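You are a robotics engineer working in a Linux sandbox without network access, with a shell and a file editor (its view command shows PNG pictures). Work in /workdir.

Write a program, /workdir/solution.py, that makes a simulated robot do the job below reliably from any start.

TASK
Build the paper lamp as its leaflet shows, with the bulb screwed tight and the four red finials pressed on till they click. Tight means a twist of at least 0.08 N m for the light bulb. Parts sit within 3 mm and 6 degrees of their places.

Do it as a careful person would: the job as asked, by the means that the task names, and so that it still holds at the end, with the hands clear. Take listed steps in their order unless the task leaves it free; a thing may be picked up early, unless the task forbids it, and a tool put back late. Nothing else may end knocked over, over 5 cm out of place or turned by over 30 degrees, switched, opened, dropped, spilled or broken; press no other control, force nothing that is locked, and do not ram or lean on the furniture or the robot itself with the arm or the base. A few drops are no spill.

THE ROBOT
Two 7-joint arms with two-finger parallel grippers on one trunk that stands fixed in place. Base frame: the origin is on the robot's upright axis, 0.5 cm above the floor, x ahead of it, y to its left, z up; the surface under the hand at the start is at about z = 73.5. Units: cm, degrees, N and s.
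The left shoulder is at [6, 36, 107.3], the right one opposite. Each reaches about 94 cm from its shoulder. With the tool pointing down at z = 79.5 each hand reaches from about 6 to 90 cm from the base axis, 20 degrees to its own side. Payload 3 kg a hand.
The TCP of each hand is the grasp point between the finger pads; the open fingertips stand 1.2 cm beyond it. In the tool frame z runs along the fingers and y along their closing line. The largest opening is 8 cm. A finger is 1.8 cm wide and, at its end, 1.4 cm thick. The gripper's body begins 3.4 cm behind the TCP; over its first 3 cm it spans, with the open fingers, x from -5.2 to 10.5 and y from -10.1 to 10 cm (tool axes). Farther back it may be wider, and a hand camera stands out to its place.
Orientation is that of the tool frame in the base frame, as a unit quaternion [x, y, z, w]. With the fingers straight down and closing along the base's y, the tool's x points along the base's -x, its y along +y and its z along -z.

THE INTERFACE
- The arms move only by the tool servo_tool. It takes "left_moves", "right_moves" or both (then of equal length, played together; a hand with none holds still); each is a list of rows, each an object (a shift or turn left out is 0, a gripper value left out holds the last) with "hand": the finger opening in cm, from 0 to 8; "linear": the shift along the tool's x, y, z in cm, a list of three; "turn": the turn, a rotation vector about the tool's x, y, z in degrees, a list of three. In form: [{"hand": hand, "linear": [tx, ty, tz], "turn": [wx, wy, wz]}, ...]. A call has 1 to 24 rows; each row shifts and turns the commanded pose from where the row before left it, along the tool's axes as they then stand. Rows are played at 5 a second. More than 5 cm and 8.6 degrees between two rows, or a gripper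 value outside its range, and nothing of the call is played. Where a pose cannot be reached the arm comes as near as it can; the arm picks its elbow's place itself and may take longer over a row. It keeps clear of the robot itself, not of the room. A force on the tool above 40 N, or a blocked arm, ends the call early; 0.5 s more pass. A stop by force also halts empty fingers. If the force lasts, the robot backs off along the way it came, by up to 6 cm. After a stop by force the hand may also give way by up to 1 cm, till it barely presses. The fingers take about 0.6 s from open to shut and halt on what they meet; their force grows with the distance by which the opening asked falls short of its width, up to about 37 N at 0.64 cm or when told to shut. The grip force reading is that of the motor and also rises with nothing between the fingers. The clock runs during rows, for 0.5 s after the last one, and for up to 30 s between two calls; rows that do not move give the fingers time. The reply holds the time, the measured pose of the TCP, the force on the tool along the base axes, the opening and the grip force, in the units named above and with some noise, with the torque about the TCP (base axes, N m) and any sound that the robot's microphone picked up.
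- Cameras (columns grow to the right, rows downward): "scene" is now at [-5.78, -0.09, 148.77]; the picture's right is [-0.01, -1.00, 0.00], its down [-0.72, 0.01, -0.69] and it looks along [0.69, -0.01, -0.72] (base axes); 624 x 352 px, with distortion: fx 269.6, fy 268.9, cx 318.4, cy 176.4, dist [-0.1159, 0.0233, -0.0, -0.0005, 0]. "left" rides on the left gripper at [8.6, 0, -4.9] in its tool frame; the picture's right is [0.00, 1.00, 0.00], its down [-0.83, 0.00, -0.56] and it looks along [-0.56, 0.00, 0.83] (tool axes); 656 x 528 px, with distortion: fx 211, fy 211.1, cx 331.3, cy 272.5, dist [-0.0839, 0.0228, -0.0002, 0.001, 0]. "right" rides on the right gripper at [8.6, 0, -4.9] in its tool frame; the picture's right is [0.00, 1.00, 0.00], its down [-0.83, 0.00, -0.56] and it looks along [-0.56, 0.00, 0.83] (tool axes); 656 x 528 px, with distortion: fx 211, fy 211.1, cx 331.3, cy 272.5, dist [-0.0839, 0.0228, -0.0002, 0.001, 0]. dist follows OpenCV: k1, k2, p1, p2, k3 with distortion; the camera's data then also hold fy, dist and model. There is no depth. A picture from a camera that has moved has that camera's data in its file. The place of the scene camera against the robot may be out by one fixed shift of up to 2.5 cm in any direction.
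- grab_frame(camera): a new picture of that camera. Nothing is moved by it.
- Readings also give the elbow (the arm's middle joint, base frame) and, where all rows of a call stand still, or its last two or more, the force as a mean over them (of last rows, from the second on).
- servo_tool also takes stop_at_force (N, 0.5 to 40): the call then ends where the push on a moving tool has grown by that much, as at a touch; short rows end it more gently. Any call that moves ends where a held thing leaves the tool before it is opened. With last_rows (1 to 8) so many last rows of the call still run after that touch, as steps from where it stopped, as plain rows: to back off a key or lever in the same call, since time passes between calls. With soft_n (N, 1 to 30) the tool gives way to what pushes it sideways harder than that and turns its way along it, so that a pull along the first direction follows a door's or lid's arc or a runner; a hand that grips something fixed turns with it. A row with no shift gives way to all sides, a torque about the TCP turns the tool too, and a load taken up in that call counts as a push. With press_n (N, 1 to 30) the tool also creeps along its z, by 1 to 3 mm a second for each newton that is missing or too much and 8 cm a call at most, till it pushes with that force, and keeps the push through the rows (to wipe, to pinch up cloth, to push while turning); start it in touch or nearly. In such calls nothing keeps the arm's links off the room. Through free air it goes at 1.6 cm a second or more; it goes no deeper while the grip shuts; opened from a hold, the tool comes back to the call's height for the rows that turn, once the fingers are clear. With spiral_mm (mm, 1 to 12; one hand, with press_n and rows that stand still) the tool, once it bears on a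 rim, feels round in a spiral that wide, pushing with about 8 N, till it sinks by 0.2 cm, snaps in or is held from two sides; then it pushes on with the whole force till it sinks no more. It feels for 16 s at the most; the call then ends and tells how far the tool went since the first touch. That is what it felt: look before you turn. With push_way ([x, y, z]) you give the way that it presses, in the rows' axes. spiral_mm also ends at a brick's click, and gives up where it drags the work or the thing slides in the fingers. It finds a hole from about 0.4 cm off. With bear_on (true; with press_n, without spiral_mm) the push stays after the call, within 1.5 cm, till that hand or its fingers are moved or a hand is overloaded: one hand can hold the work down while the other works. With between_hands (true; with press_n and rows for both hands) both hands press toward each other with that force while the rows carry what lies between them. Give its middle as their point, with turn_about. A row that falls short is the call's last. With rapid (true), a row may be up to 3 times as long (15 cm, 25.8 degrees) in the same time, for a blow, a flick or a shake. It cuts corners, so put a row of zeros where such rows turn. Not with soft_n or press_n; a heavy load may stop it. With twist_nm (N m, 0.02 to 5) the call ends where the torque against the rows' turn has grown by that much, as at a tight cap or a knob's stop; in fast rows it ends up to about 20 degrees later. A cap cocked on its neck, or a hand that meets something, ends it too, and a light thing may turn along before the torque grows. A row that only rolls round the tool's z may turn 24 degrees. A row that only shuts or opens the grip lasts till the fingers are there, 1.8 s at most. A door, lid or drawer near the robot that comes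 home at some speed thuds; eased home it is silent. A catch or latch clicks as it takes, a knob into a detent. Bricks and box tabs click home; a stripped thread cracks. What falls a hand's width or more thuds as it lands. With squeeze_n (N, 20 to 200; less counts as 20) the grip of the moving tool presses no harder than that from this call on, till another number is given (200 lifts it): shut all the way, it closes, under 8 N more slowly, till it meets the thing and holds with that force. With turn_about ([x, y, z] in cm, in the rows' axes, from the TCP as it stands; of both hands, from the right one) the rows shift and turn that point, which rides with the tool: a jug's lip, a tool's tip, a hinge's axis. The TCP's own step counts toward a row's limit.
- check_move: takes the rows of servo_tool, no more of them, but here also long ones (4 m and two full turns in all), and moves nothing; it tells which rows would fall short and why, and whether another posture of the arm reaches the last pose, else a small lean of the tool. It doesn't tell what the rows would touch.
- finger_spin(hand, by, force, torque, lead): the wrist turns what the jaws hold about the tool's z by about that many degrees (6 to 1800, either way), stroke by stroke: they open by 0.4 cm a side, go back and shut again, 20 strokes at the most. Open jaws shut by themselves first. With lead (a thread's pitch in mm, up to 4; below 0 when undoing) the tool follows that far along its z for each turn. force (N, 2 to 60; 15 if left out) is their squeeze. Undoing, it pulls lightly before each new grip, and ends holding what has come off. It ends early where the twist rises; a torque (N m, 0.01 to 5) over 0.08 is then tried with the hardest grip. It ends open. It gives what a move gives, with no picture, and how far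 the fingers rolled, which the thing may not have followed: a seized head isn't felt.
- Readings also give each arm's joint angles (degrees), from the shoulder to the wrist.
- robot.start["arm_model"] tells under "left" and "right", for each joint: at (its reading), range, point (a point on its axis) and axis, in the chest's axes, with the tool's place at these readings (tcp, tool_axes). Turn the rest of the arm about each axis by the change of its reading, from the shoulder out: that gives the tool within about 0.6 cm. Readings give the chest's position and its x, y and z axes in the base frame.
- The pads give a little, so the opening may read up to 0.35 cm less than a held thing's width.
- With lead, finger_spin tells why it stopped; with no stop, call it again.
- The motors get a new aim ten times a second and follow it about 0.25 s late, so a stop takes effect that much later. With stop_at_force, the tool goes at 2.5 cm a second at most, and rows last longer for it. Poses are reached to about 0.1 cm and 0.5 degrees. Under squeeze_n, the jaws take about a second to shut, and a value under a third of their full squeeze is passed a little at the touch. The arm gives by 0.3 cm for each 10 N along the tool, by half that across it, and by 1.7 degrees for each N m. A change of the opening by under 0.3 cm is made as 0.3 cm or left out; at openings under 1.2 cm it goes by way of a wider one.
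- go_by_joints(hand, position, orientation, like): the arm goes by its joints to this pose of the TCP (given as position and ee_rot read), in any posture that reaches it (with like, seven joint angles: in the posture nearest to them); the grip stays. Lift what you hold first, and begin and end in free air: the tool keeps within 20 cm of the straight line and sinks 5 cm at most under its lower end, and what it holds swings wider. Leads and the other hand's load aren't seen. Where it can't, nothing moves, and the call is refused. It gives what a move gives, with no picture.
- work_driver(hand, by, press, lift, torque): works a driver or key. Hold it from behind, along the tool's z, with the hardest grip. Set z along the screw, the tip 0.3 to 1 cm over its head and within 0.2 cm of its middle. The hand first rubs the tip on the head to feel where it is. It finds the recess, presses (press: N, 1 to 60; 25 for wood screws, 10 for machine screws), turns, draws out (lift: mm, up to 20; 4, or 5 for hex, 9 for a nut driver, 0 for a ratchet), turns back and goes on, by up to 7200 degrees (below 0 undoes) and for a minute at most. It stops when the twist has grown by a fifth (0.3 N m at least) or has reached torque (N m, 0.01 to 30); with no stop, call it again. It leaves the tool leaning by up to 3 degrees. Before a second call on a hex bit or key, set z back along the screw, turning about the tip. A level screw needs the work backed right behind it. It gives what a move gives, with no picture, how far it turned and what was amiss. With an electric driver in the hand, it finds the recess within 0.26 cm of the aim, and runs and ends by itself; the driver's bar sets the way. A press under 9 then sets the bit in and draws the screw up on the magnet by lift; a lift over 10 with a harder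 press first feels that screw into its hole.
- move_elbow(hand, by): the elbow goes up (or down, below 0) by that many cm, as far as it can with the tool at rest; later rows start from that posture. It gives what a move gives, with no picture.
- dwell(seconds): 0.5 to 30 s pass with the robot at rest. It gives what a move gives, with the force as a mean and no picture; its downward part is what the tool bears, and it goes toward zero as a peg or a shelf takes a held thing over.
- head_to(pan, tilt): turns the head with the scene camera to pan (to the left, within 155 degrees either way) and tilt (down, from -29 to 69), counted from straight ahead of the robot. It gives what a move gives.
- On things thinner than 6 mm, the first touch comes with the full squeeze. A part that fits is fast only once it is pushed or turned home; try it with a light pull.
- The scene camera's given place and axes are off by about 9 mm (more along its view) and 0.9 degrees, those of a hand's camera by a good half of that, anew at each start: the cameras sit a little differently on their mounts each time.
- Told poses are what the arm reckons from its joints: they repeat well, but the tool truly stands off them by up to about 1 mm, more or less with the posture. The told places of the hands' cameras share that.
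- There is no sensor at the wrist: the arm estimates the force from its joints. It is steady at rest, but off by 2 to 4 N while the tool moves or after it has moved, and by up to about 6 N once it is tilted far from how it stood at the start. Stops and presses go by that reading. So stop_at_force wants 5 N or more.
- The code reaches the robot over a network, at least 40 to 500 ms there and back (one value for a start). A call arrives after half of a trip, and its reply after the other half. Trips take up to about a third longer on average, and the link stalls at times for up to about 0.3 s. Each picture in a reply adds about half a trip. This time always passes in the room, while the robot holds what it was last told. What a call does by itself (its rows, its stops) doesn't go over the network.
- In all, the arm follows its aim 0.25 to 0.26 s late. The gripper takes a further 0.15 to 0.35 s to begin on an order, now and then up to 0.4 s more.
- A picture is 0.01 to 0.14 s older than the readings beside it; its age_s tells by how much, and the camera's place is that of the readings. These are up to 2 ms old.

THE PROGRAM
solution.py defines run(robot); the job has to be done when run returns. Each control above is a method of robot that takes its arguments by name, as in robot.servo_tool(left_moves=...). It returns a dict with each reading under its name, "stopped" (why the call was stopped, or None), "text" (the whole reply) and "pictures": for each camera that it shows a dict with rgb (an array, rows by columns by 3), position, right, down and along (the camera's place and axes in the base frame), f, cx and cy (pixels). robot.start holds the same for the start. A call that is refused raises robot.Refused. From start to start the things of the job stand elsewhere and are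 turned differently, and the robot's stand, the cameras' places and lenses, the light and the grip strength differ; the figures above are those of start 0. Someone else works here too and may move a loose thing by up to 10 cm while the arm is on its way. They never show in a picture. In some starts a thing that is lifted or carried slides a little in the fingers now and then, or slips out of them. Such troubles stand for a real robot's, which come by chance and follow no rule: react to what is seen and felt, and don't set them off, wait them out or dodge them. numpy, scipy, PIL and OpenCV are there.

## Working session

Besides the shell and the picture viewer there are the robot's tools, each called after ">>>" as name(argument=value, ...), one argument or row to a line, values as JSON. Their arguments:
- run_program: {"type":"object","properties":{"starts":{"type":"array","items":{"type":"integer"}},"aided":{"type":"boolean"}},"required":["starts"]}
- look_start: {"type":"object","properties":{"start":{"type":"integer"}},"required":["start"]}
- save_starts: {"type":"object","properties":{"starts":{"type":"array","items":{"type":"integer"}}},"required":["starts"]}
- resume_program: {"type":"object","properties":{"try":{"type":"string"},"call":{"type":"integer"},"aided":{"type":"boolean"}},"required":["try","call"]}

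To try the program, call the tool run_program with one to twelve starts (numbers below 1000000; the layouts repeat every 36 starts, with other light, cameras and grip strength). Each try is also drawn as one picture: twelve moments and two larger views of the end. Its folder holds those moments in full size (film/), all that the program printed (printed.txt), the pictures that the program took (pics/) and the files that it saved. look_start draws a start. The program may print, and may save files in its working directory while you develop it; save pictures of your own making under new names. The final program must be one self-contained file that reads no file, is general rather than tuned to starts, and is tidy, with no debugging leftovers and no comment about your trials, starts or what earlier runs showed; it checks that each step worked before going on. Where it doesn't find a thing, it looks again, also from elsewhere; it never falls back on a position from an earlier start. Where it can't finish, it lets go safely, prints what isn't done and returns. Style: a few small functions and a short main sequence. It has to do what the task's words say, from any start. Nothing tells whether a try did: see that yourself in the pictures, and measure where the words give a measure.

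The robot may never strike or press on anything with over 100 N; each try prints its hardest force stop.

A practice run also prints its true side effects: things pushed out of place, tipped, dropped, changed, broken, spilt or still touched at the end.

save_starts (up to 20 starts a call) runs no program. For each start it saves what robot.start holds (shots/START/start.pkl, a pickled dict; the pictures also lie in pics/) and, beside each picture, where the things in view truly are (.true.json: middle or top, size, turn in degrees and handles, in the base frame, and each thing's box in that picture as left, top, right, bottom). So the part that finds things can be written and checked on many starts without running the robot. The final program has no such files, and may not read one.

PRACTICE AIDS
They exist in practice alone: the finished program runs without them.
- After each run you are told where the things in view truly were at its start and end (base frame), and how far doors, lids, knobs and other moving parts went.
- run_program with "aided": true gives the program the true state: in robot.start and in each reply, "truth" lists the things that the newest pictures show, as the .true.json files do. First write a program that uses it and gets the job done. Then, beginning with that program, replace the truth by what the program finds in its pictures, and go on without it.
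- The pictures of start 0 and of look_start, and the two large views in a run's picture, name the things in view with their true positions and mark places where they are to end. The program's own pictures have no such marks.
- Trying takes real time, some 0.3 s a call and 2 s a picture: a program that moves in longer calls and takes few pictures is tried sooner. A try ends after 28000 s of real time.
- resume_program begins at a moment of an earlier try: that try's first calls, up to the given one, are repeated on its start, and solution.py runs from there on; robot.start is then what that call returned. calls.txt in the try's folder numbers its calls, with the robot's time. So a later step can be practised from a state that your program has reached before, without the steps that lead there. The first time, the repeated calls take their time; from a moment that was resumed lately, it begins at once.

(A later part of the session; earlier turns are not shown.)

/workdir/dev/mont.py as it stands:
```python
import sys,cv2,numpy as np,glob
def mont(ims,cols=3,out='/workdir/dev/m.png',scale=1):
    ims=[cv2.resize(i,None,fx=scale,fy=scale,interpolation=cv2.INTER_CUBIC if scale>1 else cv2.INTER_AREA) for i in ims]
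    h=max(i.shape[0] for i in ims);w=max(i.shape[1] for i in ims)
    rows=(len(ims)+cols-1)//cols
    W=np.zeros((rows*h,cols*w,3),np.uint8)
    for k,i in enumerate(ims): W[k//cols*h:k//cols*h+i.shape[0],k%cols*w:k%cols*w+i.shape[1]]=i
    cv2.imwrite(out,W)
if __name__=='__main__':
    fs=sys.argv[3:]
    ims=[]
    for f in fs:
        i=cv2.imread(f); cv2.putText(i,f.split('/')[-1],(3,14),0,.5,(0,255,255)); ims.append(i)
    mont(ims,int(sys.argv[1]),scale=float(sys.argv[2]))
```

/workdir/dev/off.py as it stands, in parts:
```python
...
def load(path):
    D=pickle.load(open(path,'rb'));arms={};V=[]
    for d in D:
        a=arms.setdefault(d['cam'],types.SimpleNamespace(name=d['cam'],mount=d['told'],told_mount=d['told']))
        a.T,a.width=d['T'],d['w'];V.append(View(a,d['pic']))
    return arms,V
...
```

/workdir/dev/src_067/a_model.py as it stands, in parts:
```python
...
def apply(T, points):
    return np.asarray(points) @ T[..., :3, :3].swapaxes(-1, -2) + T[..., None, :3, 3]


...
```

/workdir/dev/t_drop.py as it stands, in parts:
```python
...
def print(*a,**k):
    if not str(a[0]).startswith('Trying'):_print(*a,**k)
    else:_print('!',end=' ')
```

```bash
cd /workdir/runs/067_start248/pics; python3 /workdir/dev/mont.py 4 0.5 087_right.png 092_right.png 098_right.png 102_right.png; cd /workdir; cat > solution.py <<'E'
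def run(robot):
    print(robot.start["stopped"], robot.start["right_grip_width"], robot.start["right_grip_force"], robot.start["right_position"])
    for _ in range(6):
        r = robot.grab_frame(camera="right")
        print([t["centre"] for t in r["truth"] if "bulb" in t["name"]], end=' ')
        r = robot.dwell(seconds=0.5)
        print(r["right_grip_width"], r.get("heard"))
E
```

```text
(no output)
```

View /workdir/dev/m.png

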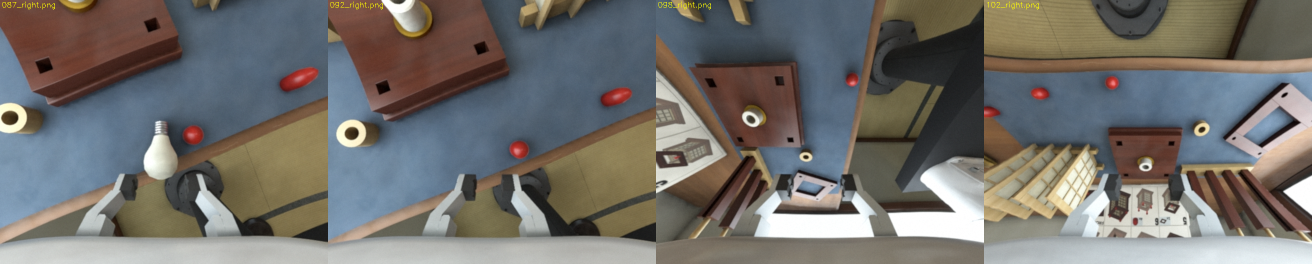

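>>> resume_program(
  try="067_start248",
  call=73,
  aided=true,
)

```text
start 248: the program ran to its end; ended at 143 s after 12 calls; force stops 0; side effects: an bulb on the floor; picture: runs/068_start248/film.png
truly, at the start (base frame, cm): lamp plinth middle [63.4, 5.1, 77.3], turned -96.0 degrees; grooved post middle [74.0, 37.2, 84.2], turned -96.0 degrees; grooved post middle [73.4, 31.0, 84.2], turned -6.0 degrees; grooved post middle [72.8, 24.8, 84.2], turned -6.0 degrees; grooved post middle [72.2, 18.7, 84.2], turned -96.0 degrees; paper panel middle [63.7, -11.8, 82.1], turned 174.0 degrees; paper panel middle [63.2, -17.4, 82.1], turned 174.0 degrees; paper panel middle [62.6, -23.0, 82.1], turned 174.0 degrees; paper panel middle [62.1, -28.5, 82.1], turned 174.0 degrees; top frame middle [57.5, 37.3, 75.4], turned -123.0 degrees; light bulb middle [44.2, 4.8, 76.2], turned 13.0 degrees; red finial middle [43.9, 0.8, 75.9], turned -13.0 degrees; red finial middle [46.6, -29.6, 75.9], turned -151.0 degrees; red finial middle [43.9, -14.9, 75.9], turned -63.0 degrees; red finial middle [42.2, -28.1, 75.9], turned 52.0 degrees; blue work board middle [59.4, 5.5, 75.0], turned -96.0 degrees
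truly, at the end (base frame, cm): lamp plinth middle [63.4, 5.1, 77.3], turned -96.0 degrees; grooved post middle [74.0, 37.2, 84.2], turned -96.0 degrees; grooved post middle [73.4, 31.0, 84.2], turned -6.0 degrees; grooved post middle [72.8, 24.8, 84.2], turned -6.0 degrees; grooved post middle [72.2, 18.7, 84.2], turned -96.0 degrees; paper panel middle [63.7, -11.8, 82.1], turned 174.0 degrees; paper panel middle [63.2, -17.4, 82.1], turned 174.0 degrees; paper panel middle [62.6, -23.0, 82.1], turned 174.0 degrees; paper panel middle [62.1, -28.5, 82.1], turned 174.0 degrees; top frame middle [57.5, 37.3, 75.4], turned -123.0 degrees; light bulb middle [81.9, 47.7, 1.3], turned 164.0 degrees; red finial middle [43.9, 0.8, 75.9], turned -13.0 degrees; red finial middle [46.6, -29.6, 75.9], turned -151.0 degrees; red finial middle [43.9, -14.9, 75.9], turned -63.0 degrees; red finial middle [42.2, -28.1, 75.9], turned 52.0 degrees; blue work board middle [59.4, 5.5, 75.0], turned -96.0 degrees
stopped in row 2 (right hand): the held thing left the tool; the commanded pose is now the measured one 3.07 0.0 [42.79, 5.51, 80.11]
[[28.7, 11.1, 4.8]] 0.0 thud, thud, thud
[[80.5, 48.3, 1.3]] 0.0 None
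[[81.9, 47.7, 1.3]] 0.0 None
[[81.9, 47.7, 1.3]] 0.0 None
[[81.9, 47.7, 1.3]] 0.0 None
[[81.9, 47.7, 1.3]] 0.0 None
```

```bash
cd /workdir; cat > solution.py <<'E'
import numpy as np
from scipy.spatial.transform import Rotation
def run(robot):
    s=robot.start
    print(s["stopped"], s["right_grip_width"], s["right_grip_force"], s["right_position"])
    for _ in range(2):
        r = robot.grab_frame(camera="right")
        print([Rotation.from_quat(s["right_ee_rot"]).inv().apply(np.subtract(t["centre"],s["right_position"])).round(2) for t in r["truth"] if "bulb" in t["name"]], end=' ')
        r = robot.dwell(seconds=0.5)
        print(r["right_grip_width"], r["right_grip_force"], r.get("heard"))
E
cd runs; python3 - <<'E'
import json,glob,numpy as np
L=[l.split() for l in open('067_start257/calls.txt')];P=[l for l in L if l[-1]=='grab_frame']
F=sorted(glob.glob('067_start257/pics/*.json'),key=lambda f:int(f.split('/')[-1].split('_')[0]))[3:]
for l,f in list(zip(P,F))[68:96]:
    d=json.load(open(f));print(l[0],l[1],f.split('/')[-1],np.round(d['position'],1),np.round(d['along'],2))
E
```

```text
263 546.4 301_right.json [ 65.8 -17.4  96.8] [ 0.55  0.12 -0.82]
267 552.0 305_right.json [ 65.8 -17.4  96.6] [ 0.55  0.12 -0.82]
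271 559.1 309_right.json [ 58.5  -2.6 115.4] [ 0.48  0.29 -0.83]
273 561.4 311_right.json [ 61.8  -7.7 115.4] [ 0.48  0.3  -0.83]
275 563.7 313_right.json [ 60.   -5.2 115.7] [ 0.48  0.3  -0.82]
281 581.2 320_right.json [60.2 -5.1 97.4] [ 0.48  0.29 -0.83]
284 584.8 323_right.json [ 60.2  -5.2 100.2] [ 0.48  0.3  -0.83]
287 592.2 326_right.json [ 65.7 -23.2  95.5] [ 0.69  0.14 -0.71]
289 593.8 328_right.json [ 65.6 -23.1  95.1] [ 0.69  0.14 -0.71]
293 599.6 333_right.json [ 66.1 -23.   94.9] [ 0.69  0.14 -0.71]
298 608.9 338_right.json [ 51.5   7.5 113.6] [ 0.59  0.37 -0.72]
300 611.2 340_right.json [ 54.6   2.4 113.6] [ 0.59  0.37 -0.71]
302 613.5 342_right.json [ 53.1   5.  114. ] [ 0.59  0.37 -0.72]
308 630.2 348_right.json [53.   4.9 95.8] [ 0.59  0.37 -0.72]
311 633.4 352_right.json [52.6  4.7 98.7] [ 0.59  0.37 -0.72]
315 642.7 356_right.json [ 67.9 -28.6  97. ] [ 0.55  0.12 -0.83]
317 644.3 358_right.json [ 67.8 -28.5  96.9] [ 0.55  0.12 -0.83]
321 650.0 362_right.json [ 67.8 -28.4  96.6] [ 0.55  0.12 -0.83]
326 658.5 367_right.json [ 68.3 -28.9 112. ] [-0.09  0.55 -0.83]
329 663.6 370_right.json [ 58.4 -21.9 112. ] [ 0.56  0.09 -0.82]
332 668.6 374_right.json [ 65.4 -11.9 112. ] [ 0.09 -0.56 -0.83]
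339 682.2 381_right.json [ 75.4 -19.  112. ] [-0.55 -0.1  -0.83]
342 699.1 384_right.json [ 64.3 -39.8  98. ] [-0.09  0.55 -0.83]
346 705.5 389_right.json [ 54.4 -32.8  98.1] [ 0.55  0.09 -0.83]
350 711.9 393_right.json [ 61.4 -22.9  98. ] [ 0.1  -0.56 -0.83]
358 726.9 401_right.json [ 71.3 -29.9  98. ] [-0.55 -0.1  -0.83]
362 752.7 406_right.json [ 84.  -36.4  98. ] [-0.1   0.55 -0.83]
366 759.1 410_right.json [ 74.  -29.4  98. ] [ 0.56  0.09 -0.82]
```

>>> resume_program(
  try="067_start248",
  call=72,
  aided=true,
)

```text
start 248: the program ran to its end; ended at 137 s after 4 calls; force stops 0; side effects: an bulb is still touched; picture: runs/069_start248/film.png
truly, at the start (base frame, cm): lamp plinth middle [63.4, 5.1, 77.3], turned -96.0 degrees; grooved post middle [74.0, 37.2, 84.2], turned -96.0 degrees; grooved post middle [73.4, 31.0, 84.2], turned -6.0 degrees; grooved post middle [72.8, 24.8, 84.2], turned -6.0 degrees; grooved post middle [72.2, 18.7, 84.2], turned -96.0 degrees; paper panel middle [63.7, -11.8, 82.1], turned 174.0 degrees; paper panel middle [63.2, -17.4, 82.1], turned 174.0 degrees; paper panel middle [62.6, -23.0, 82.1], turned 174.0 degrees; paper panel middle [62.1, -28.5, 82.1], turned 174.0 degrees; top frame middle [57.5, 37.3, 75.4], turned -123.0 degrees; light bulb middle [44.2, 4.8, 76.2], turned 13.0 degrees; red finial middle [43.9, 0.8, 75.9], turned -13.0 degrees; red finial middle [46.6, -29.6, 75.9], turned -151.0 degrees; red finial middle [43.9, -14.9, 75.9], turned -63.0 degrees; red finial middle [42.2, -28.1, 75.9], turned 52.0 degrees; blue work board middle [59.4, 5.5, 75.0], turned -96.0 degrees
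truly, at the end (base frame, cm): lamp plinth middle [63.4, 5.1, 77.3], turned -96.0 degrees; grooved post middle [74.0, 37.2, 84.2], turned -96.0 degrees; grooved post middle [73.4, 31.0, 84.2], turned -6.0 degrees; grooved post middle [72.8, 24.8, 84.2], turned -6.0 degrees; grooved post middle [72.2, 18.7, 84.2], turned -96.0 degrees; paper panel middle [63.7, -11.8, 82.1], turned 174.0 degrees; paper panel middle [63.2, -17.4, 82.1], turned 174.0 degrees; paper panel middle [62.6, -23.0, 82.1], turned 174.0 degrees; paper panel middle [62.1, -28.5, 82.1], turned 174.0 degrees; top frame middle [57.5, 37.3, 75.4], turned -123.0 degrees; light bulb middle [44.2, 4.8, 76.2], turned 13.0 degrees; red finial middle [43.9, 0.8, 75.9], turned -13.0 degrees; red finial middle [46.6, -29.6, 75.9], turned -151.0 degrees; red finial middle [43.9, -14.9, 75.9], turned -63.0 degrees; red finial middle [42.2, -28.1, 75.9], turned 52.0 degrees; blue work board middle [59.4, 5.5, 75.0], turned -96.0 degrees
None 3.5 16.9 [42.77, 5.53, 76.81]
[array([ 0.92, -0.01,  1.45])] 3.5 16.7 None
[array([ 0.92, -0.01,  1.45])] 3.5 17.3 None
```

View /workdir/runs/067_start257/film.png

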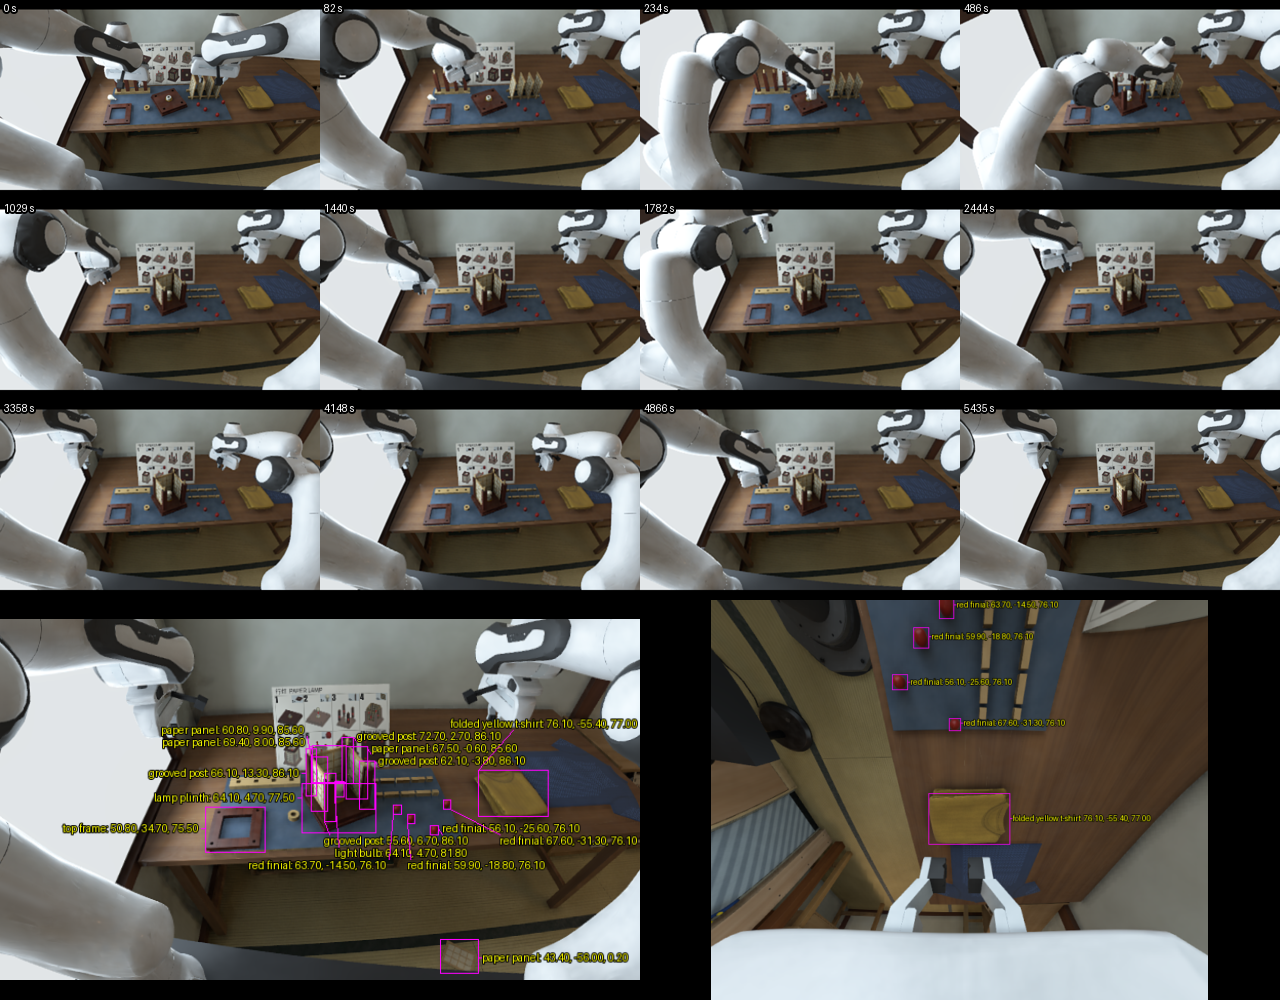

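```bash
cd /workdir; cp dev/final_067.py solution.py; cmp solution.py runs/067_start258/solution.py && echo "identical to the tested program"; grep -n -E "open\(|pickle|truth|imwrite|print\(" solution.py
python3 - <<'E'
import glob,cv2,numpy as np
ims=[]
for s in (247,249,250,251,252,253,254,255,256,258):
    F=sorted(glob.glob(f'runs/067_start{s}/pics/*.png'),key=lambda f:int(f.split('/')[-1].split('_')[0]))
    import json
    P={247:(60.6,-21.3),249:(60.4,-19.6),250:(66.6,-6),251:(66.7,-.6),252:(64.8,0),253:(69.7,3.6),254:(60.6,-8.9),255:(70.9,13),256:(61,9.7),258:(67,-4.8)}[s]
    J=lambda f:json.load(open(f[:-4]+'.json'))
    f=min(F[-36:],key=lambda f:np.hypot(*np.subtract(J(f)['position'][:2],P)));d=J(f)
    v=np.array([*P,92])-d['position'];u=[int(np.clip(c+200*(v@d[k])/(v@d['along']),170,m-170)) for c,k,m in((d['cx'],'right',656),(d['cy'],'down',528))]
    im=cv2.resize(cv2.imread(f)[u[1]-170:u[1]+170,u[0]-170:u[0]+170],(270,270));cv2.putText(im,str(s),(4,18),0,.6,(0,255,255),2);ims.append(im)
cv2.imwrite('dev/m.png',np.vstack([np.hstack(ims[:5]),np.hstack(ims[5:])]))
E
```

```text
identical to the tested program
972:    scores = np.array([cv2.filter2D(votes / (counts + 0.5), -1, footprint(boxes, yaw, cell),
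1027:def footprint(boxes, yaw, cell):
1416:            print(f"Trying again: {trouble}.")
1427:            print(f"The {arm.name} hand is not clear: {trouble}.")
1437:        print("The lamp is built.")
1439:        print(f"Stopping: {trouble}. Not done: {', '.join(to_do)}.")
```

View /workdir/dev/m.png

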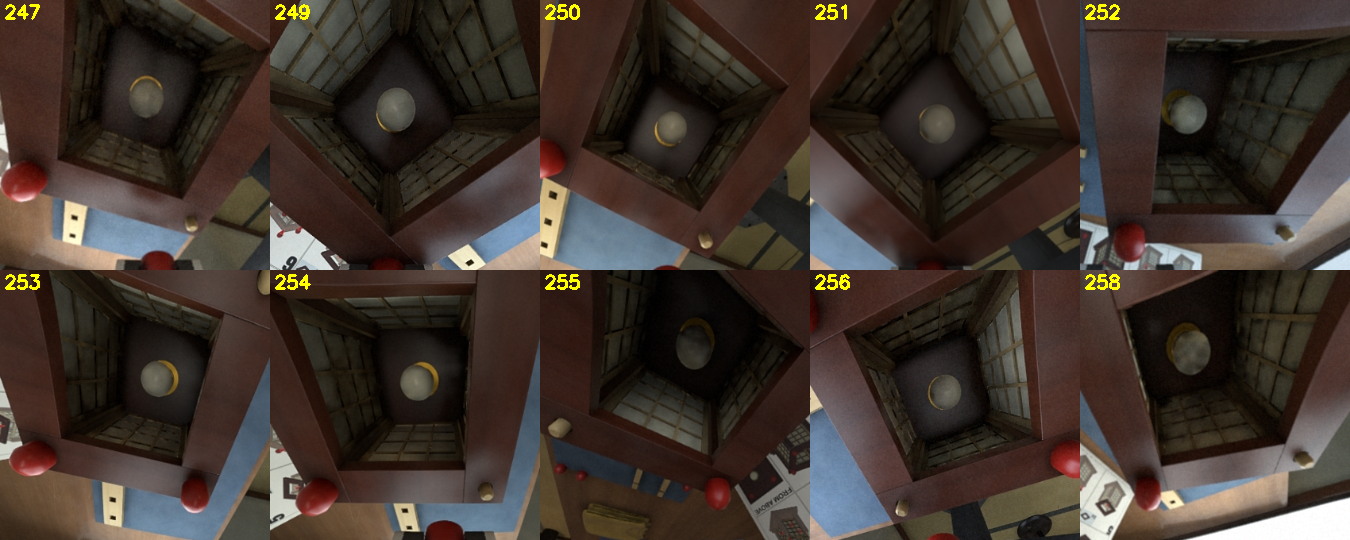

